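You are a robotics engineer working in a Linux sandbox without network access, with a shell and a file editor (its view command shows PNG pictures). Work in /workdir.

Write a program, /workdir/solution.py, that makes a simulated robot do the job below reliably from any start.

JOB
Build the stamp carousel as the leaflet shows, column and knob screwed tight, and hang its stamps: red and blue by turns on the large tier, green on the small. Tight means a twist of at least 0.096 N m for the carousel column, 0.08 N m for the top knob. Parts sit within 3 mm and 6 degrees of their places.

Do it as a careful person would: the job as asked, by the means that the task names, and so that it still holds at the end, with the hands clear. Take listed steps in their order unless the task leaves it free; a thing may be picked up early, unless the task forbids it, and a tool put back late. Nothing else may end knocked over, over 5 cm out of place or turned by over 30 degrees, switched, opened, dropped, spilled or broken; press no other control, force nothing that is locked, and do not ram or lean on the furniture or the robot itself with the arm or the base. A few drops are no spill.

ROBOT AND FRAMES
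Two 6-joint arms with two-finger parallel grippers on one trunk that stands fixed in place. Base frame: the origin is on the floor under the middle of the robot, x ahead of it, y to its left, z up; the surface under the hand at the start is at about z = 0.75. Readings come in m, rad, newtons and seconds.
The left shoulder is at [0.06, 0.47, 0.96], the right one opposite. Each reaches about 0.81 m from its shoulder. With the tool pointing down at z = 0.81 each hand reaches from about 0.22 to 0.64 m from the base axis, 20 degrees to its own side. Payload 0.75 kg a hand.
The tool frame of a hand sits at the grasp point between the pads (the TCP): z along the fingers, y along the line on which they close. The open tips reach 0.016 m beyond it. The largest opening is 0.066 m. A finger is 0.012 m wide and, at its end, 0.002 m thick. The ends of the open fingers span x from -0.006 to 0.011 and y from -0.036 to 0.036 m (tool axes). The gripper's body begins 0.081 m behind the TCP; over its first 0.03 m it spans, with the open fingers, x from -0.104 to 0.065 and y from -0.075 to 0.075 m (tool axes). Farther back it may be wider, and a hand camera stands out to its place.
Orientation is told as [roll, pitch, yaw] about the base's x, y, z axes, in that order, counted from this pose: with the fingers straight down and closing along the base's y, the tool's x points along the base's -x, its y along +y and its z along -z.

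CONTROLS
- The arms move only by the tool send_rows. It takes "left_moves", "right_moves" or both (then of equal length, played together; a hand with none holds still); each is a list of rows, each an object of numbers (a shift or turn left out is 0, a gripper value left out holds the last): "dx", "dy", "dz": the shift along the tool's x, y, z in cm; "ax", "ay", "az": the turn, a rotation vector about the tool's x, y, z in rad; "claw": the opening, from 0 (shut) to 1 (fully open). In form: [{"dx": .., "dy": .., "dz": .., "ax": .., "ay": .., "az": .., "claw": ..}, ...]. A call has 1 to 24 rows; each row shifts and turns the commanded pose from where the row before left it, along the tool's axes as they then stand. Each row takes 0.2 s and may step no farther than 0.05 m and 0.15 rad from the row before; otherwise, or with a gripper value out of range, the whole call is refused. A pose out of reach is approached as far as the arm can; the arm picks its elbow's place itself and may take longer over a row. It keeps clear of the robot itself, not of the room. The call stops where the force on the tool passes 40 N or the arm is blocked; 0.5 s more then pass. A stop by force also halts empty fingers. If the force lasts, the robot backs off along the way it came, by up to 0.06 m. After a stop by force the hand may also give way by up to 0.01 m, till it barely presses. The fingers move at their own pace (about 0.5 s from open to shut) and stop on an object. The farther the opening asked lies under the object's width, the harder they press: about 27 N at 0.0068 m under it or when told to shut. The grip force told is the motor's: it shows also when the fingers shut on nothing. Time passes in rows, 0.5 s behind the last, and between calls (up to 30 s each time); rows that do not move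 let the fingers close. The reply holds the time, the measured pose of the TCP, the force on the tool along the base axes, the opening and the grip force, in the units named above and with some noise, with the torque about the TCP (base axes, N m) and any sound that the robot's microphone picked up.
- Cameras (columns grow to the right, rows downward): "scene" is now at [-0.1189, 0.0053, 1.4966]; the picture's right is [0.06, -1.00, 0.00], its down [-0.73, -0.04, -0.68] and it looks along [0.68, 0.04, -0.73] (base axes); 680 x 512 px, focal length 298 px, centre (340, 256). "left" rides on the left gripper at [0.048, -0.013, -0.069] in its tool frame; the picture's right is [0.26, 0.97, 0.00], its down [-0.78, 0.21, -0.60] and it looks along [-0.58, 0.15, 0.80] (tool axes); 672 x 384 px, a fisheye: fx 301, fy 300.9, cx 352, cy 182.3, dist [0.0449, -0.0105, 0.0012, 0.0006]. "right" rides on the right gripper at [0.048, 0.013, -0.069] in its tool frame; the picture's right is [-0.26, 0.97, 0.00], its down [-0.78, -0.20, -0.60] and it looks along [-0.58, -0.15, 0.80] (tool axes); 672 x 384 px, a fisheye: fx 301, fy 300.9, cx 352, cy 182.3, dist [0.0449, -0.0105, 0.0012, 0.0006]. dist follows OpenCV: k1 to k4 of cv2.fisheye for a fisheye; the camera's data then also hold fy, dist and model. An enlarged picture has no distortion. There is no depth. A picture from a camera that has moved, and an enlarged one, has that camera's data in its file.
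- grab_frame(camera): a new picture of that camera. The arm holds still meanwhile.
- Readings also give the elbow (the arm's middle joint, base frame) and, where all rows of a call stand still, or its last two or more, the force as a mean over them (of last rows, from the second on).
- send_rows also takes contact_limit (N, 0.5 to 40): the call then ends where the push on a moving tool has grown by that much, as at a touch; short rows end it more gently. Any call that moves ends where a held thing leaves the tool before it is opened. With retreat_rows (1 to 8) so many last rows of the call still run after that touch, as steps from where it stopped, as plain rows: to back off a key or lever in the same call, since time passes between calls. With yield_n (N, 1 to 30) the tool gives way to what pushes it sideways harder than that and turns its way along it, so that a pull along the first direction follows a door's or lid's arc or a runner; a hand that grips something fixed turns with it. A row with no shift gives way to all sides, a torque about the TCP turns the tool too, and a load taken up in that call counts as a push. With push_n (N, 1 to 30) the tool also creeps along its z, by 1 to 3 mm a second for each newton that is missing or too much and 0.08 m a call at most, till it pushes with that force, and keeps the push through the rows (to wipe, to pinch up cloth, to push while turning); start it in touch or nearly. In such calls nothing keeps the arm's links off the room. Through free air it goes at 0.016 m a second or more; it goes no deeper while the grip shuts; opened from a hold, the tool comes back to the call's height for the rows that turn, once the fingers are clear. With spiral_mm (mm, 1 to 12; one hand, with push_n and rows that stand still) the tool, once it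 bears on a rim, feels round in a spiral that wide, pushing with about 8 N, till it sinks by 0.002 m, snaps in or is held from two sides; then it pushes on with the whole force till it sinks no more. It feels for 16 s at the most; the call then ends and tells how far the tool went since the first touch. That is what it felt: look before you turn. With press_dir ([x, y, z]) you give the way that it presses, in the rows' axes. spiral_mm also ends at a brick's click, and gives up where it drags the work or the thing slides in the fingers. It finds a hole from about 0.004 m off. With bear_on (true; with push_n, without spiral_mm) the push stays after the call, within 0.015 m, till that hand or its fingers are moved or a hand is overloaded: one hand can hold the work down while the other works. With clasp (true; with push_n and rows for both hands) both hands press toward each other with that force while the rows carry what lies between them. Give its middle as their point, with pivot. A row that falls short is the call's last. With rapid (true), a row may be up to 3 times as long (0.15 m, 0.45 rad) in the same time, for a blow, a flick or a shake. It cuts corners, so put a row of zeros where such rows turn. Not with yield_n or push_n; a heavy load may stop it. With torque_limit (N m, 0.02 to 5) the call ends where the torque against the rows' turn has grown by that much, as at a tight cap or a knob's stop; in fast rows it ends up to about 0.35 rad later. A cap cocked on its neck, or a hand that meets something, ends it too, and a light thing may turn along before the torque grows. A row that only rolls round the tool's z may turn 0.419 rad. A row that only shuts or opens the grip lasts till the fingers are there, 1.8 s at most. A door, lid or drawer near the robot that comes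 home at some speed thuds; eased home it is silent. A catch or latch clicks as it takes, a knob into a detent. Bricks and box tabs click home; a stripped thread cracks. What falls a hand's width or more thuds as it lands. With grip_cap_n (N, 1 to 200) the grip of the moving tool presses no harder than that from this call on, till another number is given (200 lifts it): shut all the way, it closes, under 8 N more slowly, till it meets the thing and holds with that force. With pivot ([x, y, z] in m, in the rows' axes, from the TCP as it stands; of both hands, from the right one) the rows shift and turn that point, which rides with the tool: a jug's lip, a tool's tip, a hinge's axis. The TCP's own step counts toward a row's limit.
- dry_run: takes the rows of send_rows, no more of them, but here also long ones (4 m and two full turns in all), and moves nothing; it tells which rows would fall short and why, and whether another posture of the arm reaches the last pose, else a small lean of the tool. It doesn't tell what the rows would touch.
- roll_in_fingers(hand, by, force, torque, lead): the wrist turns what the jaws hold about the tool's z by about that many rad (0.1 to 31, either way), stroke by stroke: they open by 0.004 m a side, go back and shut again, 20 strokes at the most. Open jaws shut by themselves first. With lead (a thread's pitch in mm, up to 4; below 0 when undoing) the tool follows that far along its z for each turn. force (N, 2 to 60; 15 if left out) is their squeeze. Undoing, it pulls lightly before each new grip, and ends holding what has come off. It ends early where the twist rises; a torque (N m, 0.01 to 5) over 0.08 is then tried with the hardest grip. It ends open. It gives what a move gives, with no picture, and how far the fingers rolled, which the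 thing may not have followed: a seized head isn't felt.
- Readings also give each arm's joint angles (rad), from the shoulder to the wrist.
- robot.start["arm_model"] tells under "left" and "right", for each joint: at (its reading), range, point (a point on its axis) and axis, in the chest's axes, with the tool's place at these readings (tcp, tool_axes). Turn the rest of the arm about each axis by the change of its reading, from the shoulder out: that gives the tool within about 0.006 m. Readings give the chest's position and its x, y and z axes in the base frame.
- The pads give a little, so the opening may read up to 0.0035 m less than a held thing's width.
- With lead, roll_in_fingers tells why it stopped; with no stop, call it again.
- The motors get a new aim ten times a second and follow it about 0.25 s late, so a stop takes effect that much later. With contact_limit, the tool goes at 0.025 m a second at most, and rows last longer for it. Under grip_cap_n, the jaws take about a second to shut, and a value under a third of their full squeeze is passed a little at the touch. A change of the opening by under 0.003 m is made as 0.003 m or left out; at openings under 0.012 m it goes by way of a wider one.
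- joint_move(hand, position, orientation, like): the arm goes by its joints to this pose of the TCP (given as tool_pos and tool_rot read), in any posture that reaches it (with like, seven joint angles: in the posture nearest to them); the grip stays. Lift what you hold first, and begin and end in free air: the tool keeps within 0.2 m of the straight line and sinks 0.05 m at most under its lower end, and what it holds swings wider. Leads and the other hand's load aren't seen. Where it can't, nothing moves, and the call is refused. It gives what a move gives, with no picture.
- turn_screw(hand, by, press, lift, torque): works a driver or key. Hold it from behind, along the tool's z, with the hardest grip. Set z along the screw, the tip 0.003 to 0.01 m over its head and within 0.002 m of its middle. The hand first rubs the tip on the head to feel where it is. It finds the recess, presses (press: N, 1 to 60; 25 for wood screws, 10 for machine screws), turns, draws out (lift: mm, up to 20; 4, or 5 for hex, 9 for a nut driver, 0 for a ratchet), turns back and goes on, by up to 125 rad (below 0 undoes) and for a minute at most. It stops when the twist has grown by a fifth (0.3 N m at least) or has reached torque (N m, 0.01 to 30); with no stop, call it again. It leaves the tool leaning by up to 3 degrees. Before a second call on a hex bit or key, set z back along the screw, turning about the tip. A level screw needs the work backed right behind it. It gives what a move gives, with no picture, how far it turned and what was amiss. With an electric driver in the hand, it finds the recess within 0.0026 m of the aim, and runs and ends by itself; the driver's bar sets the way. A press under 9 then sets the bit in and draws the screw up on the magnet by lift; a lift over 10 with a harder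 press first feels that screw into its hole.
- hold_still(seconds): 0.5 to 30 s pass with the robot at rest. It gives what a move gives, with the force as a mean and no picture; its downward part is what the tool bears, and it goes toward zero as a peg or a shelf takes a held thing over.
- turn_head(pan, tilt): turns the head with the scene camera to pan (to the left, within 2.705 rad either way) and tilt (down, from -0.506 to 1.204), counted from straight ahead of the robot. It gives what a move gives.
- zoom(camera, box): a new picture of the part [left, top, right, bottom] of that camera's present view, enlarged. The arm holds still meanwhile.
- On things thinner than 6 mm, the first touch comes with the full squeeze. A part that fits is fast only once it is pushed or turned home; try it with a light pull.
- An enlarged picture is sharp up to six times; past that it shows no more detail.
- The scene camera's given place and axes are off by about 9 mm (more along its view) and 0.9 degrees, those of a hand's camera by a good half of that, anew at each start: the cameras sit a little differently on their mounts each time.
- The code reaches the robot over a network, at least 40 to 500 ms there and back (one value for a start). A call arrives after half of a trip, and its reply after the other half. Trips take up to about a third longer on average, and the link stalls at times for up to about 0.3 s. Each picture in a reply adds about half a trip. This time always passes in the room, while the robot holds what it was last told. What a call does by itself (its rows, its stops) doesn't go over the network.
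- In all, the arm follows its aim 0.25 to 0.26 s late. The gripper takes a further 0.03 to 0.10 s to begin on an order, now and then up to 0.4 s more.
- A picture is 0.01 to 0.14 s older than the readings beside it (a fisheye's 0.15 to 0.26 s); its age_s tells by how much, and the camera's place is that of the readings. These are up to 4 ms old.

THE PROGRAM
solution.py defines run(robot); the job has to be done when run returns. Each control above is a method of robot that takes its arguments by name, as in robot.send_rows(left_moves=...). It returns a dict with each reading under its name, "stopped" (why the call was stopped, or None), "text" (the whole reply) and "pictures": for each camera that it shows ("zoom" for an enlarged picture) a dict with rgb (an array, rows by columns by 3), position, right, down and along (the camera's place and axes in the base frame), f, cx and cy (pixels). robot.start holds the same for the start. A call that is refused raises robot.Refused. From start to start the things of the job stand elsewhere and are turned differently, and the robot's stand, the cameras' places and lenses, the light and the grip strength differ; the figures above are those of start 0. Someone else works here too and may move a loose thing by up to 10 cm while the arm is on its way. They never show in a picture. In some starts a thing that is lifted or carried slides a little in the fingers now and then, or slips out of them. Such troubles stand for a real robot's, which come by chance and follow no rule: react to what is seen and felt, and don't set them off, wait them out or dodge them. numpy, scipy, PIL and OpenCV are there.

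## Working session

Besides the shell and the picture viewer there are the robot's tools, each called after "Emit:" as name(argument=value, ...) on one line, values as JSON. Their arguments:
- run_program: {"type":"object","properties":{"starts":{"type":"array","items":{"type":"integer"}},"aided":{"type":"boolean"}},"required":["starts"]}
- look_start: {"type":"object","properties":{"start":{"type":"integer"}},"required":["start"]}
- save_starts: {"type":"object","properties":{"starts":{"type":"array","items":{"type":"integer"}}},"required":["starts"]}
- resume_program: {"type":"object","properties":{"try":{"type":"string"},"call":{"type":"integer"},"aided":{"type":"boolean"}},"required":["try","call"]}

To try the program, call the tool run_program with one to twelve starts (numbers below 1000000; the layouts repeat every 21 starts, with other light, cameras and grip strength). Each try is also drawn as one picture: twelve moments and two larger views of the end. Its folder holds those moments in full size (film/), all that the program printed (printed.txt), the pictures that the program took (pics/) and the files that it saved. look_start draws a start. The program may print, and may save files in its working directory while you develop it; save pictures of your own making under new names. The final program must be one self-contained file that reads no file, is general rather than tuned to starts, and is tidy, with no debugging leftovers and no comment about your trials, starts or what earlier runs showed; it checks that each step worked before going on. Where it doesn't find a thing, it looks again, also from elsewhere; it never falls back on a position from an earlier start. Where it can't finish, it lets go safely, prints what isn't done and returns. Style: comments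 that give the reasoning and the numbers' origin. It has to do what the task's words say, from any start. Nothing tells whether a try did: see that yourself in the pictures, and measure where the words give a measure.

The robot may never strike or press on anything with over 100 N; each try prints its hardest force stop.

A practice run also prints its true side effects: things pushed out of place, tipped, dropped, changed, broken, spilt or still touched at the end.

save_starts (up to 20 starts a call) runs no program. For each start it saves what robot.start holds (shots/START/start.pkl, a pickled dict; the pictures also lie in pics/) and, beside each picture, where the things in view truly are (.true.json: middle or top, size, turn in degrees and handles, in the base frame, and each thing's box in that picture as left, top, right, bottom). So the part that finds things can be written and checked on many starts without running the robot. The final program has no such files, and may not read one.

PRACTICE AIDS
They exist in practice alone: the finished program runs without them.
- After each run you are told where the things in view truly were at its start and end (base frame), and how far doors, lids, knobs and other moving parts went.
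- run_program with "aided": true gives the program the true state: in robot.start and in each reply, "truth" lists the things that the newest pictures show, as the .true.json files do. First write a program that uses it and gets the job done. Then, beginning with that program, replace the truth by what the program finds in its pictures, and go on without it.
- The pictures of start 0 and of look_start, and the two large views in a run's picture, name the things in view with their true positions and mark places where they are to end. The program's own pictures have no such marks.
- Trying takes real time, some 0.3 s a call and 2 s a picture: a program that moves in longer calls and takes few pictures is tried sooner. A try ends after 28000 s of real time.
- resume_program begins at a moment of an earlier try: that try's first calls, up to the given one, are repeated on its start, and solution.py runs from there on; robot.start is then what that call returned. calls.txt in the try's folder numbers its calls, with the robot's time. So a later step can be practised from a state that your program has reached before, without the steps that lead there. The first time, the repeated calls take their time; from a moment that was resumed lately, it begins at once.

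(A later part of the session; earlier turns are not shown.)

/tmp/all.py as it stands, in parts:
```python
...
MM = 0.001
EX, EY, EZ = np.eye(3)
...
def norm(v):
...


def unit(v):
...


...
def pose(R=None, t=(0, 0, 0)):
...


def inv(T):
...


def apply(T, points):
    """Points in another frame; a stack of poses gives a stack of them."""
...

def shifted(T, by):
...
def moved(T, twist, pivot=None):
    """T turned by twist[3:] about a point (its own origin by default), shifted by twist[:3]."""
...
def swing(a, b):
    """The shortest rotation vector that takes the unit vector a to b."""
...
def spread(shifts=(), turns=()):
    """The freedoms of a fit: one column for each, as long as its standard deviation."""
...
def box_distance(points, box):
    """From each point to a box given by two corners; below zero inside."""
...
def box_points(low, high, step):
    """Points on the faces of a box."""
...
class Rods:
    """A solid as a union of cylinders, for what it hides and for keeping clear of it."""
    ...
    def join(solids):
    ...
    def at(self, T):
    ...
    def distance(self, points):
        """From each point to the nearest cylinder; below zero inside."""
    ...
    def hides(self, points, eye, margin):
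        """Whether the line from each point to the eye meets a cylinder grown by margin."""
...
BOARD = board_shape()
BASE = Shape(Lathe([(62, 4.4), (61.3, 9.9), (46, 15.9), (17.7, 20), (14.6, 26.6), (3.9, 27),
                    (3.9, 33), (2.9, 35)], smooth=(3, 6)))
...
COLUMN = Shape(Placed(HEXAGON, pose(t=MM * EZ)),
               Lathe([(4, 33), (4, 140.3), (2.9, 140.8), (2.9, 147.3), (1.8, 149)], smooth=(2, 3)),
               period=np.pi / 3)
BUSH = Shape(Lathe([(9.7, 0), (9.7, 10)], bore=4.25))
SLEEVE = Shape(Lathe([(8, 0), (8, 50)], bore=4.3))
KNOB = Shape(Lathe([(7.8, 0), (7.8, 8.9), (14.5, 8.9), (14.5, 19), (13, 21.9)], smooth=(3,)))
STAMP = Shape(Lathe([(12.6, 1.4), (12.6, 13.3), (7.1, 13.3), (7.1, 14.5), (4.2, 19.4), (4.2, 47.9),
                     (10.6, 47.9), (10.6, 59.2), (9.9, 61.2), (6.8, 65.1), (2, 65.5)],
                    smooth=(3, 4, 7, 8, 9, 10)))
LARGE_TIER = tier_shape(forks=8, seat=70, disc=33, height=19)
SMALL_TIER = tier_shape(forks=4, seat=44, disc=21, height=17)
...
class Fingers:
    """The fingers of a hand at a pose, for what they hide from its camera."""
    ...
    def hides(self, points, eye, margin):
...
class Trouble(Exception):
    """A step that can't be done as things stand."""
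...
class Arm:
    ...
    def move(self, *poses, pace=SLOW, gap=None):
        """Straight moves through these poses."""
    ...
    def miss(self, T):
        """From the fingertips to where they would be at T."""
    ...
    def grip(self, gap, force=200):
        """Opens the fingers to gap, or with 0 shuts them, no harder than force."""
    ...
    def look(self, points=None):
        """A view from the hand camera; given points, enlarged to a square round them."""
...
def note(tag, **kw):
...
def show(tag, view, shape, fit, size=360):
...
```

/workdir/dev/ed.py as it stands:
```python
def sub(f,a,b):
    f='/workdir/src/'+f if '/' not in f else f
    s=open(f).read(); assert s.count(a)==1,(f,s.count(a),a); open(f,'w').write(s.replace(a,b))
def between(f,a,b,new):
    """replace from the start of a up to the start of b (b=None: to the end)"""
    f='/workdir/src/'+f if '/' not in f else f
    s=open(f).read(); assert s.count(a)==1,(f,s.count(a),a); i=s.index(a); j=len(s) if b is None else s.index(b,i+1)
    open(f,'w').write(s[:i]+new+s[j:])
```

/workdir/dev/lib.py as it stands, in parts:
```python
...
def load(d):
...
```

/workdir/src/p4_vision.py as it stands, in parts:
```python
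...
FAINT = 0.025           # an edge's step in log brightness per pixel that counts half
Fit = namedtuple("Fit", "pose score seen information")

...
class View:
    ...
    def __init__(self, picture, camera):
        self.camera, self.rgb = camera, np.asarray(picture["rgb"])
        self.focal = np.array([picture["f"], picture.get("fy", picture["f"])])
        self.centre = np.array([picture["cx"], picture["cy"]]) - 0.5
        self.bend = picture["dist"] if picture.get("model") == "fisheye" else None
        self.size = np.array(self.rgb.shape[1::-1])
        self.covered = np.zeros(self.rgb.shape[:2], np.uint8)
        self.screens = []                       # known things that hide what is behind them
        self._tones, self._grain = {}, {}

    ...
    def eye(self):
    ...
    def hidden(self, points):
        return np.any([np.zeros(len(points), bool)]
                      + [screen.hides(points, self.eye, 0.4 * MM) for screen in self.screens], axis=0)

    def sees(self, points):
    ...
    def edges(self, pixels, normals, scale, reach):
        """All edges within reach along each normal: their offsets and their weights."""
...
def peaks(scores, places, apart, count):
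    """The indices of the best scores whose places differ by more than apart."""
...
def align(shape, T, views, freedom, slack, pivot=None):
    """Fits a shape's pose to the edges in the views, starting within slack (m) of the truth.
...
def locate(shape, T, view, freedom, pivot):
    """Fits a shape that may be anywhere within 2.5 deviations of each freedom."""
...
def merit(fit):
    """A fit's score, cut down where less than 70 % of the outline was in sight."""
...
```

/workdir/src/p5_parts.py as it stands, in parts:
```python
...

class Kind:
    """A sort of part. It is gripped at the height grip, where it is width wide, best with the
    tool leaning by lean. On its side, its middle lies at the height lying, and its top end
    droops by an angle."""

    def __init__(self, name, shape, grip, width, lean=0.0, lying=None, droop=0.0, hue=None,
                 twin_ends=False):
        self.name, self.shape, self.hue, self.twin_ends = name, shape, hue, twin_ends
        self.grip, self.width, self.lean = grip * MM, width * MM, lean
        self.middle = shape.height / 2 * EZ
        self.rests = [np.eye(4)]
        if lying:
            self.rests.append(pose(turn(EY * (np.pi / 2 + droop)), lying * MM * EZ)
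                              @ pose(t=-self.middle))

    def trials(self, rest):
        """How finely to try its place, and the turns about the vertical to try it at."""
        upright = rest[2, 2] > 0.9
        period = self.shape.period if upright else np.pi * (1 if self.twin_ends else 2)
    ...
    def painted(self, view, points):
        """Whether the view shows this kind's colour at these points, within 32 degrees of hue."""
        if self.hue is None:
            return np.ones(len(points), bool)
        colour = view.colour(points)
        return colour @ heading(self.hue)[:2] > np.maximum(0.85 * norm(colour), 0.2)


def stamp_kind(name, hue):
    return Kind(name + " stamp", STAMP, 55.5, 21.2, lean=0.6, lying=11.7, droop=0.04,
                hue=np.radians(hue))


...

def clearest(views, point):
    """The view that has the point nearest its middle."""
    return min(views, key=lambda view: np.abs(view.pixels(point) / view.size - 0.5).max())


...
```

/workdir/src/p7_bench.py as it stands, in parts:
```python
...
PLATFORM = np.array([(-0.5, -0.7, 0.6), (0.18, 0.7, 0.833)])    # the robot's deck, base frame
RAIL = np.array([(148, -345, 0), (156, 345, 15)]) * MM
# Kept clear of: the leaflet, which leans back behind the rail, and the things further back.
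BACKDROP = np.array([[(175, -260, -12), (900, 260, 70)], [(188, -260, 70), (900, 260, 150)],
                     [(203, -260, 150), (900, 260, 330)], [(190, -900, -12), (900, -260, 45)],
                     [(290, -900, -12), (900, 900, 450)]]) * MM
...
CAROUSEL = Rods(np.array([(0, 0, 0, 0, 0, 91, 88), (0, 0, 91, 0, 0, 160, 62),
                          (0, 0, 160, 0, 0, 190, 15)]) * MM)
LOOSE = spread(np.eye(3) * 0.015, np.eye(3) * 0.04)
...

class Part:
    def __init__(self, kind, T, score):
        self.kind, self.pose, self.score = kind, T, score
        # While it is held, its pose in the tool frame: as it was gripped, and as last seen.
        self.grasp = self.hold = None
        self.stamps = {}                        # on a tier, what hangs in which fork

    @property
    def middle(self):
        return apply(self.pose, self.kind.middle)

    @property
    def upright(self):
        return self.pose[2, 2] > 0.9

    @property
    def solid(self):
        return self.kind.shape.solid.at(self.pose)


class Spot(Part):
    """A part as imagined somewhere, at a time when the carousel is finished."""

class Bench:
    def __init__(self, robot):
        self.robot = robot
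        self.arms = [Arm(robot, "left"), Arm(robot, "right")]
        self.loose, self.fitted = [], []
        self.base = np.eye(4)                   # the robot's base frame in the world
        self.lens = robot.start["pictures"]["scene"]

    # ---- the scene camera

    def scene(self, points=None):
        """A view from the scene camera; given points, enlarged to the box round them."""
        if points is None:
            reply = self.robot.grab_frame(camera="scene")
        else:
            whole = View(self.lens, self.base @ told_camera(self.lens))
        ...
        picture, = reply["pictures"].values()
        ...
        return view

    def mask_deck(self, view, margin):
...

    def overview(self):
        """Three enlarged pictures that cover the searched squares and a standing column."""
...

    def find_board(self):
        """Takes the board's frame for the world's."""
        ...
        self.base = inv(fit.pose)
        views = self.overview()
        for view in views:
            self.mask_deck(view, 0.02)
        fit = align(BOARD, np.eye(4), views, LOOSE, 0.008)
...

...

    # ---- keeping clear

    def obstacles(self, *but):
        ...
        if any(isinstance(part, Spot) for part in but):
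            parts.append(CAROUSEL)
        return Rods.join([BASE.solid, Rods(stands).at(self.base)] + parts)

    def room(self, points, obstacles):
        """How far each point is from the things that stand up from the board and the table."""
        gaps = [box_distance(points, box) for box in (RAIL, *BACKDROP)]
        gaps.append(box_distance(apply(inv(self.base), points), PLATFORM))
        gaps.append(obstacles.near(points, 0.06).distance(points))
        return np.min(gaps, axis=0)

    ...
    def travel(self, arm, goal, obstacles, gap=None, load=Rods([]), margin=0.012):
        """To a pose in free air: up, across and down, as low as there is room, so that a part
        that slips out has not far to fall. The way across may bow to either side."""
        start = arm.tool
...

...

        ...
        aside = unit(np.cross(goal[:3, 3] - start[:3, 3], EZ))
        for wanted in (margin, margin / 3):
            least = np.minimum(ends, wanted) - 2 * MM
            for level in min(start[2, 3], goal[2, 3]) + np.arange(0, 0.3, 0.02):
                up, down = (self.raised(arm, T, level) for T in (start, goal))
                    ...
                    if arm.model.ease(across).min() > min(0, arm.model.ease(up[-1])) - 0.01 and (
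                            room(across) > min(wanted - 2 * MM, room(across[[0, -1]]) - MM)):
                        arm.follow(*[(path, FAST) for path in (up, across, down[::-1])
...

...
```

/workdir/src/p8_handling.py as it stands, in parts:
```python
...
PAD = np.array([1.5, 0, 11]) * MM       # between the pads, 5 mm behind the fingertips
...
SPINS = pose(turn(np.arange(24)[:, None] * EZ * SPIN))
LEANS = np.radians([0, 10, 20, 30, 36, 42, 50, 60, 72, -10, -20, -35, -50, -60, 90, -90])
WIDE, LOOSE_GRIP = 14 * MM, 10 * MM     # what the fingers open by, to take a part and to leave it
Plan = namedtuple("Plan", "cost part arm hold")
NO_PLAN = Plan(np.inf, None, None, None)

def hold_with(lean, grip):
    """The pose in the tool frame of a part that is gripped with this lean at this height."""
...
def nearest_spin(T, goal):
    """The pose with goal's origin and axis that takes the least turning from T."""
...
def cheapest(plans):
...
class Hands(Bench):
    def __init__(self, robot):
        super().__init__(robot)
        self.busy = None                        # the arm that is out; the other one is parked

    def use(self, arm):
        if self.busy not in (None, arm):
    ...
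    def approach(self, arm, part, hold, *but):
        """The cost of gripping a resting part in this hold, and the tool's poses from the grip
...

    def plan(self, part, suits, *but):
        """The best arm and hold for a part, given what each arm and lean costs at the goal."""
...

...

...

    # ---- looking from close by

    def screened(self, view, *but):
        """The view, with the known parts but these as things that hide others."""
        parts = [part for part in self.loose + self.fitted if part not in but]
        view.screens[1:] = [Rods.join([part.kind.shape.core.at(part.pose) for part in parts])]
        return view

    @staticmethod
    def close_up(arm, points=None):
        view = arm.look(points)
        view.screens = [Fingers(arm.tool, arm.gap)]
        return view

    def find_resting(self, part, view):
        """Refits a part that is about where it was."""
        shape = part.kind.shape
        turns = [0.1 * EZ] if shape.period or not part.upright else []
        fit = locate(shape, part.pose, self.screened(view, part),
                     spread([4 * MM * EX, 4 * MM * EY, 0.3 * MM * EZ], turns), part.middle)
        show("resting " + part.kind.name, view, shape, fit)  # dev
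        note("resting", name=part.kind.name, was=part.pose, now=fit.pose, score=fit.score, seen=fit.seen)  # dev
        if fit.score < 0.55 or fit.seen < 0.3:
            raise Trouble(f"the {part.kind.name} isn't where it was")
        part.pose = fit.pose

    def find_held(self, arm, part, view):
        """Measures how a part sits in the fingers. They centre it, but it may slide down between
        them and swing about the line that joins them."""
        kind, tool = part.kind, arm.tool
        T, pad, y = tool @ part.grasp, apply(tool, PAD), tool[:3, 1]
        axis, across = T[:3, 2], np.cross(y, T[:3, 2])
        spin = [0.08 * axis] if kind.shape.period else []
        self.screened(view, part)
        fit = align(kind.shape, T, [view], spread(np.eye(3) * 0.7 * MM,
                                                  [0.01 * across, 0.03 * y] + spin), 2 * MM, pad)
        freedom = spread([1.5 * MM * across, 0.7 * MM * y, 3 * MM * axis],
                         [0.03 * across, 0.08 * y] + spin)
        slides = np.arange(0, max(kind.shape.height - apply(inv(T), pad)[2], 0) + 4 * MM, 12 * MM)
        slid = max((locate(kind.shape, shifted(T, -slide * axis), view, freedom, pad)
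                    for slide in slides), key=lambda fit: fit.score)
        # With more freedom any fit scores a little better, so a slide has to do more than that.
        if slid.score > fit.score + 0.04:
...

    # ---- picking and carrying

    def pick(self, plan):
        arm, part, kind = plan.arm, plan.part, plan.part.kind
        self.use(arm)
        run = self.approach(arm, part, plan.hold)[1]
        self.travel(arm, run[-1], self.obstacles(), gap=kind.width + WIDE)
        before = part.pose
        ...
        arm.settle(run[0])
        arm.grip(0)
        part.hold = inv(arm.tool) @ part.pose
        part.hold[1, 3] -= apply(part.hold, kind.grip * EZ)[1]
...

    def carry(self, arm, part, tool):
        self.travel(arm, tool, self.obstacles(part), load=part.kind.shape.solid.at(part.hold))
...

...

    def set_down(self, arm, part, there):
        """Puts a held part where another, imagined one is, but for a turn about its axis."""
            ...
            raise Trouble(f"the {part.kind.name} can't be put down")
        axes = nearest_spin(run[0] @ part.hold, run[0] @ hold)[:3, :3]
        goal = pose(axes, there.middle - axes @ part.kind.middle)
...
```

View /tmp/a.png

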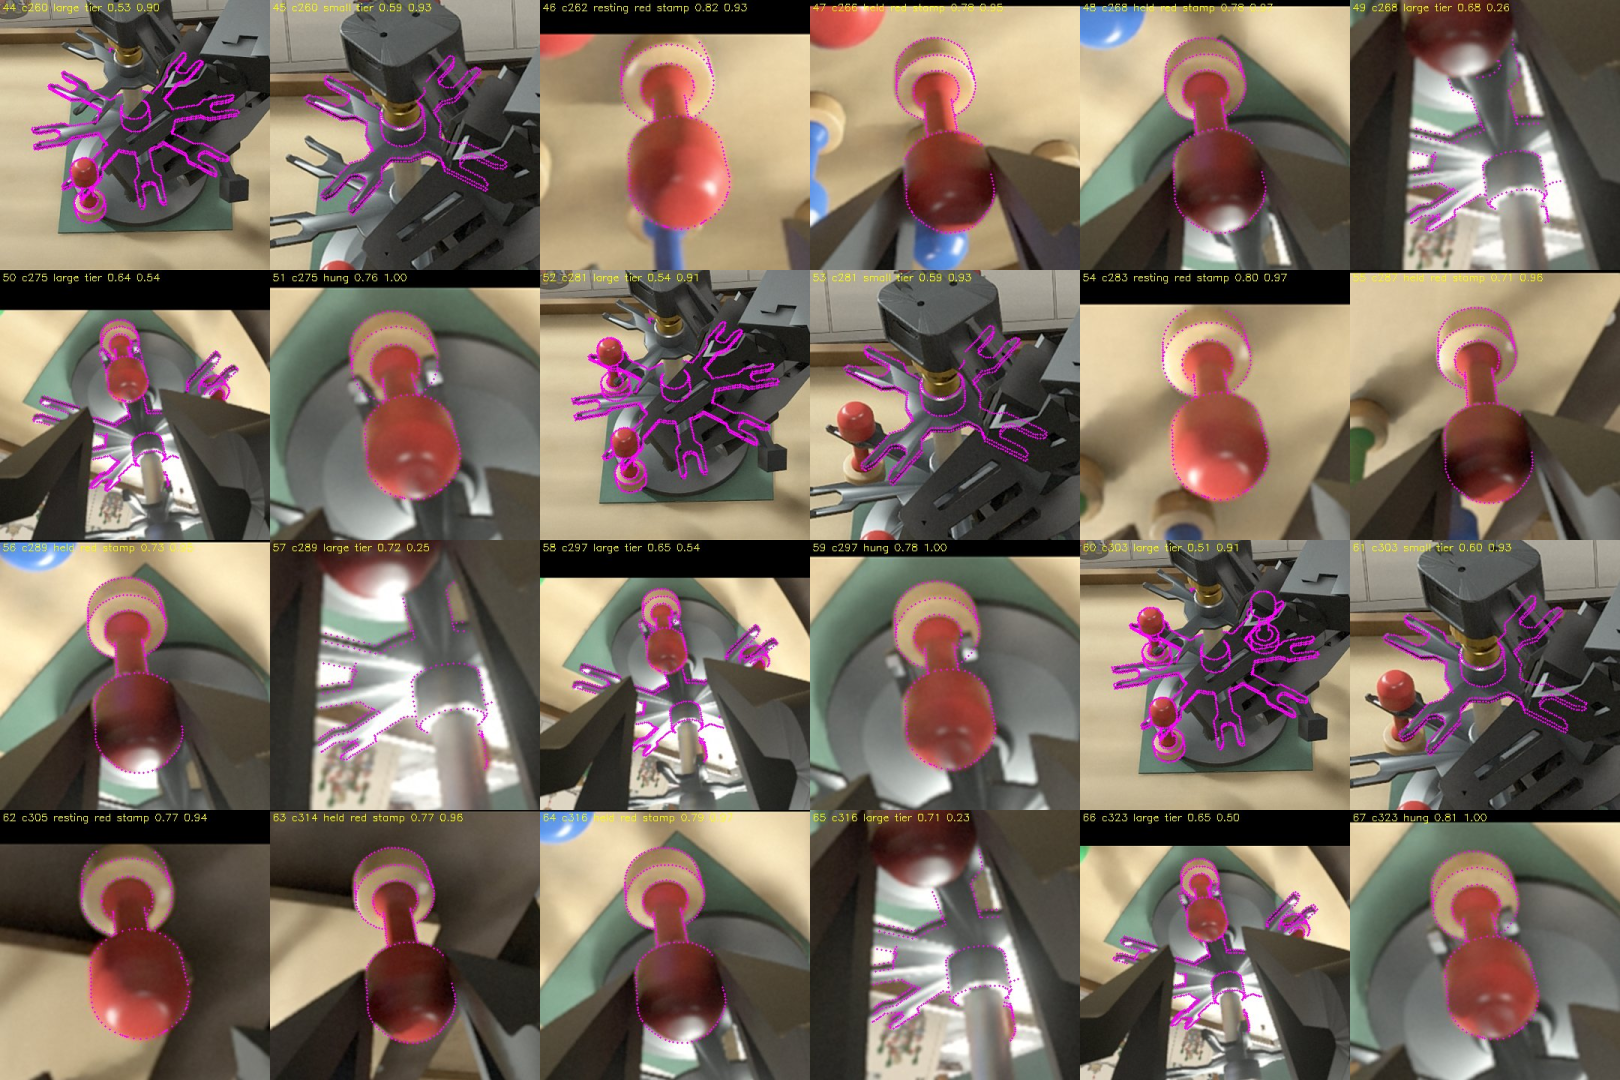

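```bash
cd /workdir; cat dev/mk_layouts.py dev/top.py dev/plan_all.py dev/fake.py | cut -c1-260; python3 - <<'E'
exec(open('/workdir/dev/lib.py').read())
for n in (0,2,3,5,7,9,12,14,16,19):
    d=pickle.load(open(f'dev/lay{n}.pkl','rb'))
    ps=d['parts'] if isinstance(d,dict) else d[1]
    print(n,[ (p[0][:6],(p[1][:2,3]*1e3).round().tolist(),round(p[2],2),'' if p[1][2,2]>.9 else 'LY') for p in ps if p[0] in('column','sleeve','knob') or p[2]<.72 or p[1][2,2]<.9])
E
```

```text
exec(open('/workdir/dev/lib.py').read())
B=pickle.load(open('/tmp/boards.pkl','rb'))
ALL={'large tier':1,'small tier':1,'column':1,'red stamp':4,'blue stamp':4,'green stamp':4,'knob':1,'bush':2,'sleeve':1}
class R: pass
for n in map(int,sys.argv[1:]):
    r=R(); r.start=pickle.load(open(f'shots/{n}/start.pkl','rb')); b=Bench(r)
    L=load_run(f'runs/005_start{n}'); V=[View(p,told_camera(p)) for p in L['pics'][1:]]
    for v in V: b.mask_deck(v,.02)
    f=align(BOARD,pose(t=B[n][:3,3]),V,LOOSE,.015); b.base=inv(f.pose)
    for v in V: v.camera=b.base@v.camera; v.covered[:]=0
    t=time.time(); P=b.survey(V,ALL)
    print(n,len(P),f'{time.time()-t:.0f}s',' '.join(f'{p.kind.name[:3]}{p.score:.2f}'+('L' if p.pose[2,2]<.9 else '') for p in P),flush=True)
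    pickle.dump(dict(base=b.base,parts=[(p.kind.name,p.pose,p.score) for p in P]),open(f'/workdir/dev/lay{n}.pkl','wb'))
def topview(base,parts,label='',s=0.62,extra=()):
    W,H=int(1000*s),int(520*s); im=np.full((H,W,3),255,np.uint8)
    px=lambda p:np.c_[(0.47-p[...,1].ravel())*1000*s,(0.2-p[...,0].ravel())*1000*s].round().astype(np.int32)
    cv2.rectangle(im,tuple(map(int,px(BOARD_BOX[0])[0])),tuple(map(int,px(BOARD_BOX[1])[0])),(150,150,150))
    cv2.line(im,*[tuple(map(int,p)) for p in px(apply(base,np.array([(.18,-.8,0),(.18,.8,0)])))],(0,0,0))
    for y in(.47,-.47): cv2.circle(im,tuple(map(int,px(apply(base,np.array([(.06,y,0)])))[0])),6,(0,0,0),-1)
    C={'red':(0,0,220),'blu':(220,60,0),'gre':(0,160,0)}
    for n,S in [('base',BASE.solid)]+[(n,KINDS[n].shape.solid.at(T)) for n,T,*_ in parts]:
        for c in S.corners(16): cv2.fillConvexPoly(im,cv2.convexHull(px(c)),C.get(n[:3],(200,200,200) if n=='base' else (0,150,200) if n in('bush','knob') else (200,0,200) if n=='column' else (90,90,90)))
    cv2.putText(im,label,(3,14),0,.5,(0,0,0)); return im
"""whole job on the stand-in for stored layouts"""
exec(open('/workdir/dev/lib.py').read()); exec(open('/workdir/dev/fake.py').read()); exec(open('/workdir/dev/common.py').read())
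blind(); SAG*=0; FRICTION*=0
_sw=Builder.sweep
def sweep(s,arm,*a): _sw(s,arm,*a); return .2*(arm.gap<.03)
Builder.sweep=sweep
Builder.sight_hexagon=Builder.sight_stand=Builder.check_seated=Job.sight_tiers=lambda *a,**k:None
Job.sight_tier=lambda s,t,v,d:t.pose
locate=lambda shape,T,*a,**k:Fit(T,1,1,None)
def layout(n):
    d=pickle.load(open(f'dev/lay{n}.pkl','rb')); F=Fake(pickle.load(open(f'shots/{n}/start.pkl','rb'))); b=Job(F); b.base=d['base']
    for a in b.arms: a.model.base=b.base; a.anchor(b.parking(a))
    for k,T,s in d['parts']:
        if k=='column': T=pose(t=(.111,.313,0))
        if k=='sleeve' and n in(12,14): T=pose(t=(.135,.38,-.012))
        if k=='sleeve' and n==3: T=shifted(T,[0,.002,0])
        b.loose.append(Part(KINDS[k],T,s))
    def width(name):
        a=[a for a in b.arms if a.name==name][0]; p=apply(a.chain.tool(a.q),PAD); p=apply(b.base,p)
        return min([(q.solid.distance(p),q.kind.width) for q in b.loose+b.fitted if q.solid.distance(p)<.003],default=(0,0))[1]
    F.width=width; return F,b
if __name__=='__main__':
  for n in map(int,sys.argv[1:]):
    F,b=layout(n); out=[]; t0=time.time()
    try:
        while True:
            LOG.clear(); t=F.t
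            if not b.step(): break
            s=''
            for l in LOG:
                if l['tag']=='plan': s+=f" {l['name'][:3]}:"+(f"{l['arm'][0]}{np.degrees(np.arctan2(-l['hold'][0,2],-l['hold'][2,2])):.0f}({l['cost']:.1f})" if l['arm'] else 'NONE')
                if l['tag']=='say' and l['text'].startswith('pushed'): s+=' push'+l['text'].split('with ')[1][0]
            out.append(s+f' {F.t-t:.0f}s')
    except Trouble as e: out.append(f' TROUBLE {e} '+traceback.format_exc().split('in step')[1].split('in ')[1].split('\n')[0])
    print(n,f'{F.t:.0f}s {F.calls} calls cpu {time.time()-t0:.0f}:',','.join(out),flush=True)
"""kinematic stand-in: rows are followed exactly, pictures are blank. exec after lib.py"""
class Fake:
    Refused=RuntimeError
    def __init__(s,start,replies=None):
        s.start=start; s.t=0; s.calls=0; s.T={}; s.gap={}; s.width=lambda name:0; s.floor=lambda name,T:T
        for k,n in enumerate(('left','right')):
            r=replies[k] if replies else start
            s.T[n]=pose(Rotation.from_euler('xyz',r[n+'_tool_rot']).as_matrix()@TOOL_DOWN,r[n+'_tool_pos']); s.gap[n]=r[n+'_finger_gap']
    def reply(s,**more):
        s.calls+=1; r=dict(t=s.t,stopped=None,text='',pictures={})
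        for n,T in s.T.items():
            r.update({n+'_tool_pos':T[:3,3].copy(),n+'_tool_rot':Rotation.from_matrix(T[:3,:3]@TOOL_DOWN).as_euler('xyz'),n+'_finger_gap':s.gap[n],n+'_joint angles':[0]*7,n+'_force':[0,0,0],n+'_ft_torque':[0,0,0],n+'_grip_force':0})
        r.update(more); return r
    def send_rows(s,left_moves=None,right_moves=None,**kw):
        for n,rows in (('left',left_moves),('right',right_moves)):
            assert rows is None or 1<=len(rows)<=24
            for r in rows or []:
                d=np.array([r.get(k,0) for k in('dx','dy','dz')])/100; a=np.array([r.get(k,0) for k in('ax','ay','az')])
                assert np.isfinite(d).all() and norm(d)<=.05 and (norm(a)<=.15 or (norm(a[:2])==0 and norm(a)<=.419)),r
                s.T[n]=s.T[n]@pose(turn(a),d); s.t+=.2
                if 'claw' in r: assert 0<=r['claw']<=1; s.gap[n]=max(r['claw']*OPEN,s.width(n) if r['claw']==0 else 0)
        s.t+=.8; return s.reply()
    def joint_move(s,hand,position,orientation,like=None):
        s.T[hand]=pose(Rotation.from_euler('xyz',orientation).as_matrix()@TOOL_DOWN,position); s.t+=2; return s.reply()
    def hold_still(s,seconds): s.t+=seconds; return s.reply()
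def blind():
    global peek,show
    Arm.look=lambda arm,points=None: View(arm.lens,arm.model.camera(arm.q))
    Hands.find_resting=Hands.find_held=Builder.sight_stack=lambda *a,**k:None
    peek=show=lambda *a,**k:None
0 [('knob', [112.0, -112.0], np.float64(0.87), ''), ('sleeve', [110.0, 250.0], np.float64(0.85), ''), ('green ', [71.0, -372.0], np.float64(0.77), 'LY'), ('column', [111.0, 313.0], np.float64(0.69), '')]
2 [('knob', [126.0, -19.0], np.float64(0.95), ''), ('sleeve', [108.0, 389.0], np.float64(0.82), ''), ('bush', [-142.0, 78.0], np.float64(0.88), 'LY'), ('column', [194.0, -381.0], np.float64(0.67), 'LY')]
3 [('column', [112.0, 314.0], np.float64(0.76), ''), ('knob', [119.0, -116.0], np.float64(0.88), ''), ('sleeve', [113.0, 348.0], np.float64(0.77), 'LY')]
5 [('column', [112.0, 313.0], np.float64(0.72), ''), ('knob', [125.0, -107.0], np.float64(0.93), ''), ('sleeve', [111.0, 250.0], np.float64(0.79), '')]
7 [('knob', [107.0, -100.0], np.float64(0.9), ''), ('sleeve', [123.0, 357.0], np.float64(0.78), ''), ('column', [111.0, 313.0], np.float64(0.55), '')]
9 [('column', [111.0, 313.0], np.float64(0.78), ''), ('knob', [132.0, -54.0], np.float64(0.89), ''), ('sleeve', [149.0, 386.0], np.float64(0.82), ''), ('red st', [-50.0, -367.0], np.float64(0.74), 'LY')]
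12 [('knob', [120.0, -108.0], np.float64(0.9), ''), ('blue s', [16.0, -362.0], np.float64(0.74), 'LY'), ('column', [188.0, -430.0], np.float64(0.56), 'LY'), ('sleeve', [125.0, 327.0], np.float64(0.62), 'LY')]
14 [('knob', [107.0, -100.0], np.float64(0.91), ''), ('column', [193.0, -394.0], np.float64(0.71), 'LY'), ('sleeve', [175.0, -571.0], np.float64(0.61), 'LY')]
16 [('knob', [107.0, -100.0], np.float64(0.89), ''), ('sleeve', [139.0, 408.0], np.float64(0.84), ''), ('bush', [-142.0, -48.0], np.float64(0.77), 'LY'), ('column', [111.0, 313.0], np.float64(0.64), '')]
19 [('column', [111.0, 313.0], np.float64(0.78), ''), ('knob', [107.0, -100.0], np.float64(0.88), ''), ('sleeve', [138.0, 378.0], np.float64(0.88), ''), ('small ', [80.0, 135.0], np.float64(0.58), '')]
```

```bash
cd /workdir && cp -r src /tmp/src_before_recovery && cat > /tmp/e.py <<'E'
exec(open('/workdir/dev/ed.py').read())
# ---------------- p4
sub('p4_vision.py','''        self.screens = []                       # known things that hide what is behind them
''','''        self.fingers = self.screens = Rods([])  # known things that hide what is behind them
''')
sub('p4_vision.py','''        return np.any([np.zeros(len(points), bool)]
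                      + [screen.hides(points, self.eye, 0.4 * MM) for screen in self.screens], axis=0)
''','''        return (self.fingers.hides(points, self.eye, 0.4 * MM)
                | self.screens.hides(points, self.eye, 0.4 * MM))
''')
# ---------------- p5
between('p5_parts.py','class Kind:','        self.middle = shape.height','''class Kind:
    """A sort of part, of which the leaflet lists so many. It is gripped at the height grip, where
    it is width wide, best with the tool leaning by lean. On its side, its middle lies at the
    height lying, and its top end droops by an angle."""

    def __init__(self, name, count, shape, grip, width, lean=0.0, lying=None, droop=0.0, hue=None,
                 twin_ends=False):
        self.name, self.count, self.shape = name, count, shape
        self.hue, self.twin_ends = hue, twin_ends
        self.grip, self.width, self.lean = grip * MM, width * MM, lean
''')
between('p5_parts.py','def stamp_kind(','def clearest(','''    def colours(self, view, T):
        """Whether a part at T shows its colour near its grip, but for a highlight on it."""
        spots = apply(T, self.grip * EZ) + np.vstack([np.eye(3), -np.eye(3)]) * 6 * MM
        return self.painted(view, spots).mean() > 0.3


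def stamp_kind(name, hue):
    return Kind(name + " stamp", 4, STAMP, 55.5, 21.2, lean=0.6, lying=11.7, droop=0.04,
                hue=np.radians(hue))


KINDS = {kind.name: kind for kind in (
    Kind("large tier", 1, LARGE_TIER, 12, 24),
    Kind("small tier", 1, SMALL_TIER, 11, 24),
    Kind("column", 1, COLUMN, 75, 8, lying=8, droop=0.067),
    stamp_kind("red", 25), stamp_kind("blue", 245), stamp_kind("green", 165),
    Kind("knob", 1, KNOB, 16, 29, lying=14.5),
    Kind("bush", 2, BUSH, 7.5, 20, lying=10, twin_ends=True),
    Kind("sleeve", 1, SLEEVE, 36, 16, lying=8, twin_ends=True))}


''')
sub('p5_parts.py','''np.maximum(0.85 * norm(colour), 0.2)


    def colours''','''np.maximum(0.85 * norm(colour), 0.2)

    def colours''')
# ---------------- p7
sub('p7_bench.py','''RAIL = np.array([(148, -345, 0), (156, 345, 15)]) * MM
''','''RAIL = np.array([(148, -345, 0), (156, 345, 15)]) * MM
PEGS = Rods(np.array([(110, y, 0, 110, y, 12, 3.5) for y in (250, 313)]) * MM)     # on the board
''')
between('p7_bench.py','class Part:','    @property\n    def middle','''class Part:
    def __init__(self, kind, T, score=1.0):
        self.kind, self.pose, self.score = kind, T, score
        # While it is held, its pose in the tool frame: as it was gripped, and as last seen.
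        self.grasp = self.hold = None
        self.stamps = {}                        # on a tier, what hangs in which fork
        self.slack = kind.shape in (COLUMN, KNOB)       # whether it has yet to be screwed tight

''')
between('p7_bench.py','class Bench:','    # ---- the scene camera','''class Bench:
    def __init__(self, robot):
        self.robot = robot
        self.arms = [Arm(robot, "left"), Arm(robot, "right")]
        self.loose, self.stack = [], []         # the parts that lie about, and those on the base
        self.base = np.eye(4)                   # the robot's base frame in the world
        self.stand = np.eye(4)                  # the pose of the carousel's base
        self.unseen = -1                        # the height up to which unknown things may stand
        self.lens = robot.start["pictures"]["scene"]

    @property
    def fitted(self):
        return self.stack + [stamp for part in self.stack for stamp in part.stamps.values()]

''')
between('p7_bench.py','    def overview(self):','    def find_board(','''    def overview(self, margin):
        """Three enlarged pictures that cover the searched squares and a standing column."""
        views = [self.scene(box_points((-0.16, y - 0.19, -0.012), (0.19, y + 0.19, top), 1))
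                 for y, top in ((0.28, 0.1), (-0.04, 0.07), (-0.37, 0.06))]
        for view in views:
            self.mask_deck(view, margin)
        return views

''')
between('p7_bench.py','        views = self.overview()\n        for view in views:\n            self.mask_deck(view, 0.02)','    # ---- keeping clear','''        fit = align(BOARD, np.eye(4), self.overview(0.02), LOOSE, 0.008)
        note("board", score=fit.score, base=inv(fit.pose) @ self.base)  # dev
        if fit.score < 0.7:
            raise Trouble("the board with the base isn't to be seen")
        self.base = inv(fit.pose) @ self.base
        for arm in self.arms:
            arm.model.base = self.base

''')
sub('p7_bench.py','''            parts.append(CAROUSEL)
        return Rods.join([BASE.solid, Rods(stands).at(self.base)] + parts)''','''            parts.append(CAROUSEL.at(self.stand))
        return Rods.join([BASE.solid.at(self.stand), PEGS, Rods(stands).at(self.base)] + parts)''')
sub('p7_bench.py','''        gaps = [box_distance(points, box) for box in (RAIL, *BACKDROP)]
''','''        gaps = [box_distance(points, box) for box in (RAIL, *BACKDROP)]
        gaps.append(points[..., 2] - self.unseen)
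''')
sub('p7_bench.py','''        """To a pose in free air: up, across and down, as low as there is room, so that a part
        that slips out has not far to fall. The way across may bow to either side."""''','''        """To a pose in free air: up, across and down; the way across may bow to either side. A
        load goes as low as there is room, so that it has not far to fall if it slips out. An
        empty hand stays over the height of a stamp, in case one has been moved."""''')
sub('p7_bench.py','''        for wanted in (margin, margin / 3):
            least = np.minimum(ends, wanted) - 2 * MM
            for level in min(start[2, 3], goal[2, 3]) + np.arange(0, 0.3, 0.02):''','''        lowest = max(min(start[2, 3], goal[2, 3]), -1 if len(load.rows) else STAMP.height + 0.025)
        for wanted in (margin, margin / 3):
            least = np.minimum(ends, wanted) - 2 * MM
            for level in lowest + np.arange(0, 0.3, 0.02):''')
sub('p7_bench.py','''                            room(across) > min(wanted - 2 * MM, room(across[[0, -1]]) - MM)):''','''                            room(across) > np.clip(room(across[[0, -1]]) - MM, 0, wanted - 2 * MM)):''')
# ---------------- p8
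sub('p8_handling.py','''Plan = namedtuple("Plan", "cost part arm hold")
NO_PLAN = Plan(np.inf, None, None, None)''','''Plan = namedtuple("Plan", "cost part arm lean hold")
NO_PLAN = Plan(np.inf, None, None, None, None)''')
sub('p8_handling.py','''        self.busy = None                        # the arm that is out; the other one is parked
''','''        self.busy = None                        # the arm that is out; the other one is parked
        self.tried = []                         # the plans begun since the last success
''')
between('p8_handling.py','    def plan(self, part, suits, *but):','    # ---- looking from close by','''    def way_in(self, kind, arm, hold):
        """The cost of bringing a part to its place in this hold, and the tool's poses for it."""
        raise NotImplementedError

    def suits(self, kind):
        """What each arm and lean costs at the place of a kind's next part."""
        return lru_cache(None)(lambda arm, lean: self.way_in(kind, arm, hold_with(lean, kind.grip))[0])

    def plan(self, part, suits, *but):
        """The best arm and hold for a part. One that has just gone wrong costs more."""
        kind, best = part.kind, NO_PLAN
        for lean in sorted(LEANS, key=lambda lean: abs(lean - kind.lean)):
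            hold = hold_with(lean, kind.grip)
            for arm in self.arms:
                cost = 2 * (lean - kind.lean) ** 2 + 0.5 * self.tried.count((kind, arm, lean))
                cost += suits(arm, lean) if cost < best.cost else np.inf
                cost += self.approach(arm, part, hold, *but)[0] if cost < best.cost else np.inf
                best = cheapest([best, Plan(cost, part, arm, lean, hold)])
        return best

    def free_spots(self, part):
        """The part, imagined at places on the board that have room for it: standing, and lying
        in eight ways at the roomiest three."""
        spots = np.array([(x, y, 0) for x in range(-95, 111, 20) for y in range(-310, 311, 20)]) * MM
        obstacles = Rods.join([self.obstacles(part), CAROUSEL.at(self.stand)])
        room = np.min([self.room(spots + z * EZ, obstacles) for z in (0.005, 0.04, 0.07)], axis=0)
        room = np.minimum(room - part.kind.shape.radius - 0.012, 0.04)
        spots = spots[peaks(room * (1 - norm(spots - part.middle)), spots, 0.06, 18)]
        return ([Spot(part.kind, pose(t=spot)) for spot in spots],
                [Spot(part.kind, pose(t=spot) @ spin @ rest)
                 for rest in part.kind.rests[1:] for spot in spots[:3] for spin in SPINS[::3]])

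    def relocate(self, part, limit=np.inf):
        """Sets a part down where the way on from there costs least, and less than the limit. If it
        lies so that it can't be stood up, it is laid round. Tells whether there was such a place."""
        kind, suits = part.kind, self.suits(part.kind)
        for spots in self.free_spots(part)[:1 if part.upright else 2]:
            costs = [self.plan(there, suits, part).cost for there in spots]
            for k in np.argsort(costs)[:np.less(costs, limit).sum()]:
                def placing(arm, lean, there=spots[k]):
                    return self.approach(arm, there, hold_with(lean, kind.grip), part)[0]

                plan = self.plan(part, placing)
                if plan.cost < np.inf:
                    note("say", text=f"relocating {kind.name} to {(spots[k].middle * 1e3).round()} with {plan.arm.name} lean {plan.lean:.2f} cost {plan.cost:.1f} later {costs[k]:.1f}")  # dev
                    self.pick(plan)
                    self.set_down(plan.arm, part, [spots[k], *spots])
                    return True
        return False

    def prepare(self, kind):
        """A plan for taking the handiest part of a kind to its place. If there is none, such a part
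        is first put elsewhere, or else one that is in its way."""
        for _ in range(4):
            parts, suits = [part for part in self.loose if part.kind is kind], self.suits(kind)
            if not parts:
                raise Trouble(f"no {kind.name} is to be found")
            plan = cheapest(self.plan(part, suits) for part in parts)
            note("plan", name=kind.name, cost=plan.cost, arm=plan.arm and plan.arm.name, hold=plan.hold)  # dev
            if plan.cost < np.inf:
                return plan
            near = sorted(self.loose, key=lambda other: other.solid.distance(parts[0].middle))
            if not any(self.relocate(part) for part in parts + near[1:3]):
                break
        raise Trouble(f"neither hand gets at the {kind.name}")

    def make_room(self):
        """Moves the small parts that the tiers would put out of easy reach."""
        for part in [part for part in self.loose if part.upright and part.kind.shape.radius < 0.02]:
            suits = self.suits(part.kind)
            now = self.plan(part, suits).cost
            later = self.plan(Spot(part.kind, part.pose), suits, part).cost
            if later > now + 1.5:
                self.relocate(part, later - 1)

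''')
between('p8_handling.py','    def screened(self, view, *but):','    # ---- picking and carrying','''    def screened(self, view, *but):
        """The view, with the known parts but these as things that hide others."""
        parts = [part for part in self.loose + self.fitted if part not in but]
        view.screens = Rods.join([part.kind.shape.core.at(part.pose) for part in parts])
        return view

    @staticmethod
    def close_up(arm):
        view = arm.look()
        view.fingers = Fingers(arm.tool, arm.gap)
        return view

    def lose(self, part, why):
        """Strikes a part off, so that it is looked for anew."""
        for parts in (self.loose, self.stack):
            if part in parts:
                parts.remove(part)
        self.lost_at = part.middle
        raise Trouble(f"the {part.kind.name} {why}")

    def find_resting(self, part, view):
        """Refits a part that is about where it was."""
        shape = part.kind.shape
        turns = [0.1 * EZ] if shape.period or not part.upright else []
        fit = locate(shape, part.pose, self.screened(view, part),
                     spread([4 * MM * EX, 4 * MM * EY, 0.3 * MM * EZ], turns), part.middle)
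        show("resting " + part.kind.name, view, shape, fit)  # dev
        note("resting", name=part.kind.name, was=part.pose, now=fit.pose, score=fit.score, seen=fit.seen)  # dev
        if fit.score < SEEN or fit.seen < 0.2 or not part.kind.colours(view, fit.pose):
            self.lose(part, "isn't where it was")
        part.pose = fit.pose

    def find_held(self, arm, part, view, fresh=False):
        """Measures how a part sits in the fingers. One picture hardly tells its distance, so the
        fit leans on what is likely: freshly gripped, it is at the height where it stood; later it
        can only have slid down or swung about the pads. A free fit has to do clearly better."""
        kind, tool = part.kind, arm.tool
        T, pad, y = tool @ part.grasp, apply(tool, PAD), tool[:3, 1]
        axis, across = T[:3, 2], np.cross(y, T[:3, 2])
        self.screened(view, part)

        def fit(start, aside, along, tilt, swinging):
            turns = [tilt * across, swinging * y] + [0.05 * axis] * (kind.shape.period > 0)
            return locate(kind.shape, start, view,
                          spread([aside * MM * across, 0.5 * MM * y, along * MM * axis], turns), pad)

        likely = fit(T, 1, 0.4, 0.01, 0.03) if fresh else fit(T, 0.2, 2, 0.004, 0.03)
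        slides = np.arange(0, max(kind.shape.height - apply(inv(T), pad)[2], 0) + 4 * MM, 12 * MM)
        starts = [shifted(T, -slide * axis) for slide in slides]
        if likely.score < 0.65:                 # it may have swung down, even till it hangs plumb
            plumb = swing(axis, unit(EZ - y[2] * y))
            starts += [moved(T, np.r_[0, 0, 0, share * plumb], pad)
                       for share in np.linspace(0, 1, int(norm(plumb) / 0.25) + 1)[1:]]
        free = max((fit(start, 1.5, 3, 0.03, 0.08) for start in starts), key=merit)
        best = free if merit(free) > merit(likely) + 0.08 else likely
        show("held " + kind.name, view, kind.shape, best)  # dev
        note("held", name=kind.name + " SLID" * (best is free), was=part.hold, now=inv(tool) @ best.pose, score=best.score, seen=best.seen, other=free.score)  # dev
        if best.score < SEEN or arm.gap < 3 * MM:
            raise Trouble(f"the {kind.name} isn't to be seen in the fingers")
        part.hold, part.pose = inv(tool) @ best.pose, best.pose
        if fresh or best is free:
            part.grasp = part.hold

''')
sub('p8_handling.py','''        self.use(arm)
        run = self.approach(arm, part, plan.hold)[1]''','''        self.use(arm)
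        self.tried.append((kind, arm, plan.lean))
        run = self.approach(arm, part, plan.hold)[1]''')
between('p8_handling.py','        arm.grip(0)\n        part.hold = inv(arm.tool) @ part.pose','    def carry(','''        self.clasp(arm, part, kind.width)
        part.hold = inv(arm.tool) @ part.pose
        part.hold[1, 3] -= apply(part.hold, kind.grip * EZ)[1]
        part.grasp = part.hold
        note("gripped", name=kind.name, gap=arm.gap, miss=arm.miss(run[0]), hold=part.hold)  # dev
        arm.move(shifted(arm.tool, 0.02 * EZ))
        self.find_held(arm, part, self.close_up(arm), fresh=True)

    def clasp(self, arm, part, width):
        """Shuts the fingers on a part where it is that wide. The pads give by up to 3.5 mm."""
        arm.grip(0)
        if not -5 * MM < arm.gap - width < 3 * MM:
            note("say", text=f"missed with gap {arm.gap * 1e3:.1f}")  # dev
            arm.grip(width + WIDE)
            self.lose(part, "wasn't between the fingers")

''')
between('p8_handling.py','    def set_down(self, arm, part, there):','        axes = nearest_spin(run[0]','''    def set_down(self, arm, part, spots):
        """Puts a held part at the first of these spots that its hold allows."""
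        hold = hold_with(np.arctan2(-part.hold[0, 2], -part.hold[2, 2]), part.kind.grip)
        for there in spots:
            cost, run = self.approach(arm, there, hold, part)
            if cost < np.inf:
                break
        else:
            raise Trouble(f"the {part.kind.name} can't be put down")
''')
sub('p8_handling.py','''        self.tried = []                         # the plans begun since the last success
''','''        self.tried = []                         # the plans begun since the last success
        self.lost_at = np.zeros(3)              # where a part that is missing was last
''')
sub('p4_vision.py','''Fit = namedtuple(''','''# The share of an outline that meets edges. Where a part is, that is 0.6 to 0.95. Where it isn't,
# it is under 0.4, though the best of a search over the whole table may reach 0.7.
SEEN, SURE = 0.48, 0.73
Fit = namedtuple(''')
E
python3 /tmp/e.py && python3 dev/r.py 016_start1 160 330 | grep -E "resting|STATE|held" | cut -c1-150
```

```text
c165 t375 resting column 0.74 0.90 grip [ -9.6   4.5 102.5] d [-0.2 -0.1  0.5] rot [  0.    0.  -18.6]
c166 t375 STATE step1
c169 t386 resting bush 0.86 1.00 grip [-41.3 113.3   7.6] d [-1.1 -1.8  0.1] rot [0. 0. 0.]
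c179 t400 held bush SLID 0.80 0.81 grip [ 4.5 -0.  12. ] d [ 2.3 -0.  -1. ] rot [-0.9  1.1  0.3]
c181 t406 held bush SLID 0.83 0.81 grip [ 5.   0.  12.1] d [0.5 0.1 0.1] rot [-0.1 -2.4  0. ]
c183 t407 held bush SLID 0.87 0.78 grip [ 4.3  0.1 13.4] d [-0.7  0.1  1.3] rot [-0. -1.  0.]
c199 t436 resting bush 0.80 0.77 grip [-10.    3.7  67.3] d [-0.  -0.4 -0.2] rot [0. 0. 0.]
c200 t436 STATE step2
c204 t454 resting knob 0.76 1.00 grip [107.2 -99.9  16. ] d [ 0.1  0.3 -0. ] rot [0. 0. 0.]
c209 t462 held knob 0.72 0.98 grip [ 1.6 -0.6 10.4] d [-0.7 -0.6 -0.3] rot [-0.1  1.  -0. ]
c213 t478 held knob 0.70 0.98 grip [ 1.6 -0.7 10.2] d [ 0.  -0.1 -0.1] rot [0.1 0.1 0. ]
c219 t494 resting large tier 0.72 0.64 grip [-28.6 251.6  12.1] d [0.5 1.4 0.1] rot [ 0.  0. -0.]
c226 t505 held large tier 0.62 0.58 grip [ 2.4  0.  11.3] d [ 0.9  0.  -0. ] rot [ 0.6 -0.2  0.2]
c228 t514 held large tier 0.63 0.58 grip [ 2.5  0.2 11. ] d [ 0.1  0.2 -0.2] rot [-0.2  0.4 -0. ]
c230 t517 held large tier 0.63 0.58 grip [ 2.7  0.2 11. ] d [ 0.2 -0.1 -0.1] rot [-0.1  0.1  0. ]
c246 t546 resting large tier 0.74 0.66 grip [-10.3   3.9  82.3] d [-0.4 -0.2  0.3] rot [ 0.  -0.   0.3]
c247 t546 STATE step3
c250 t556 resting sleeve 0.75 1.00 grip [117.  367.6  23.9] d [ 0.1 -0.5 -0.1] rot [0. 0. 0.]
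c260 t570 held sleeve SLID 0.77 0.83 grip [-2.8  0.2 12.2] d [-3.   0.2  2.5] rot [ 1.   0.9 -0.2]
c262 t575 held sleeve SLID 0.74 0.83 grip [-1.6  0.3 11.1] d [ 1.2  0.  -1.1] rot [-1.4 -1.2  0.3]
c264 t577 held sleeve 0.73 0.84 grip [-1.5  0.2 11. ] d [ 0.1 -0.1 -0.1] rot [ 0.3  0.3 -0.1]
c276 t596 resting sleeve 0.78 0.73 grip [-10.7   4.2 124.7] d [-0.1  0.2 -0.3] rot [0. 0. 0.]
c277 t596 STATE step4
c279 t601 resting small tier 0.82 0.87 grip [ 80.2 137.5  10.8] d [-0.6 -0.7 -0.2] rot [0.  0.  0.1]
c283 t607 held small tier 0.74 0.81 grip [ 0.2 -0.1 11. ] d [-0.6 -0.1 -0.1] rot [ 0.1 -0.8  0. ]
c285 t612 held small tier 0.69 0.81 grip [ 0.2 -0.2 10.8] d [ 0.  -0.1 -0.2] rot [ 0.2  1.  -0.2]
c287 t614 held small tier 0.69 0.81 grip [ 0.2 -0.2 10.8] d [ 0.  0. -0.] rot [-0.  -0.2  0.1]
c302 t635 resting small tier 0.74 0.82 grip [ -9.7   3.3 148.9] d [ 0.4 -0.5 -1.1] rot [ 0.   0.  -0.1]
c303 t635 STATE step5
c305 t643 resting bush 0.88 1.00 grip [-93.6 116.9   7.6] d [-0.5 -1.2  0.1] rot [0. 0. 0.]
c313 t654 held bush 0.71 0.78 grip [ 3.1  0.1 12.2] d [ 0.9  0.1 -0. ] rot [-0.1  0.   0. ]
c315 t659 held bush 0.79 0.77 grip [ 3.   0.1 12.3] d [-0.1 -0.   0.1] rot [-0.   1.4  0. ]
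c317 t660 held bush 0.76 0.78 grip [ 3.   0.1 12.3] d [ 0. -0.  0.] rot [ 0.1  0.2 -0. ]
c329 t678 resting bush 0.79 0.61 grip [-10.8   3.6 163.3] d [-0.3 -0.1 -0.2] rot [0. 0. 0.]
c330 t678 STATE step6
```

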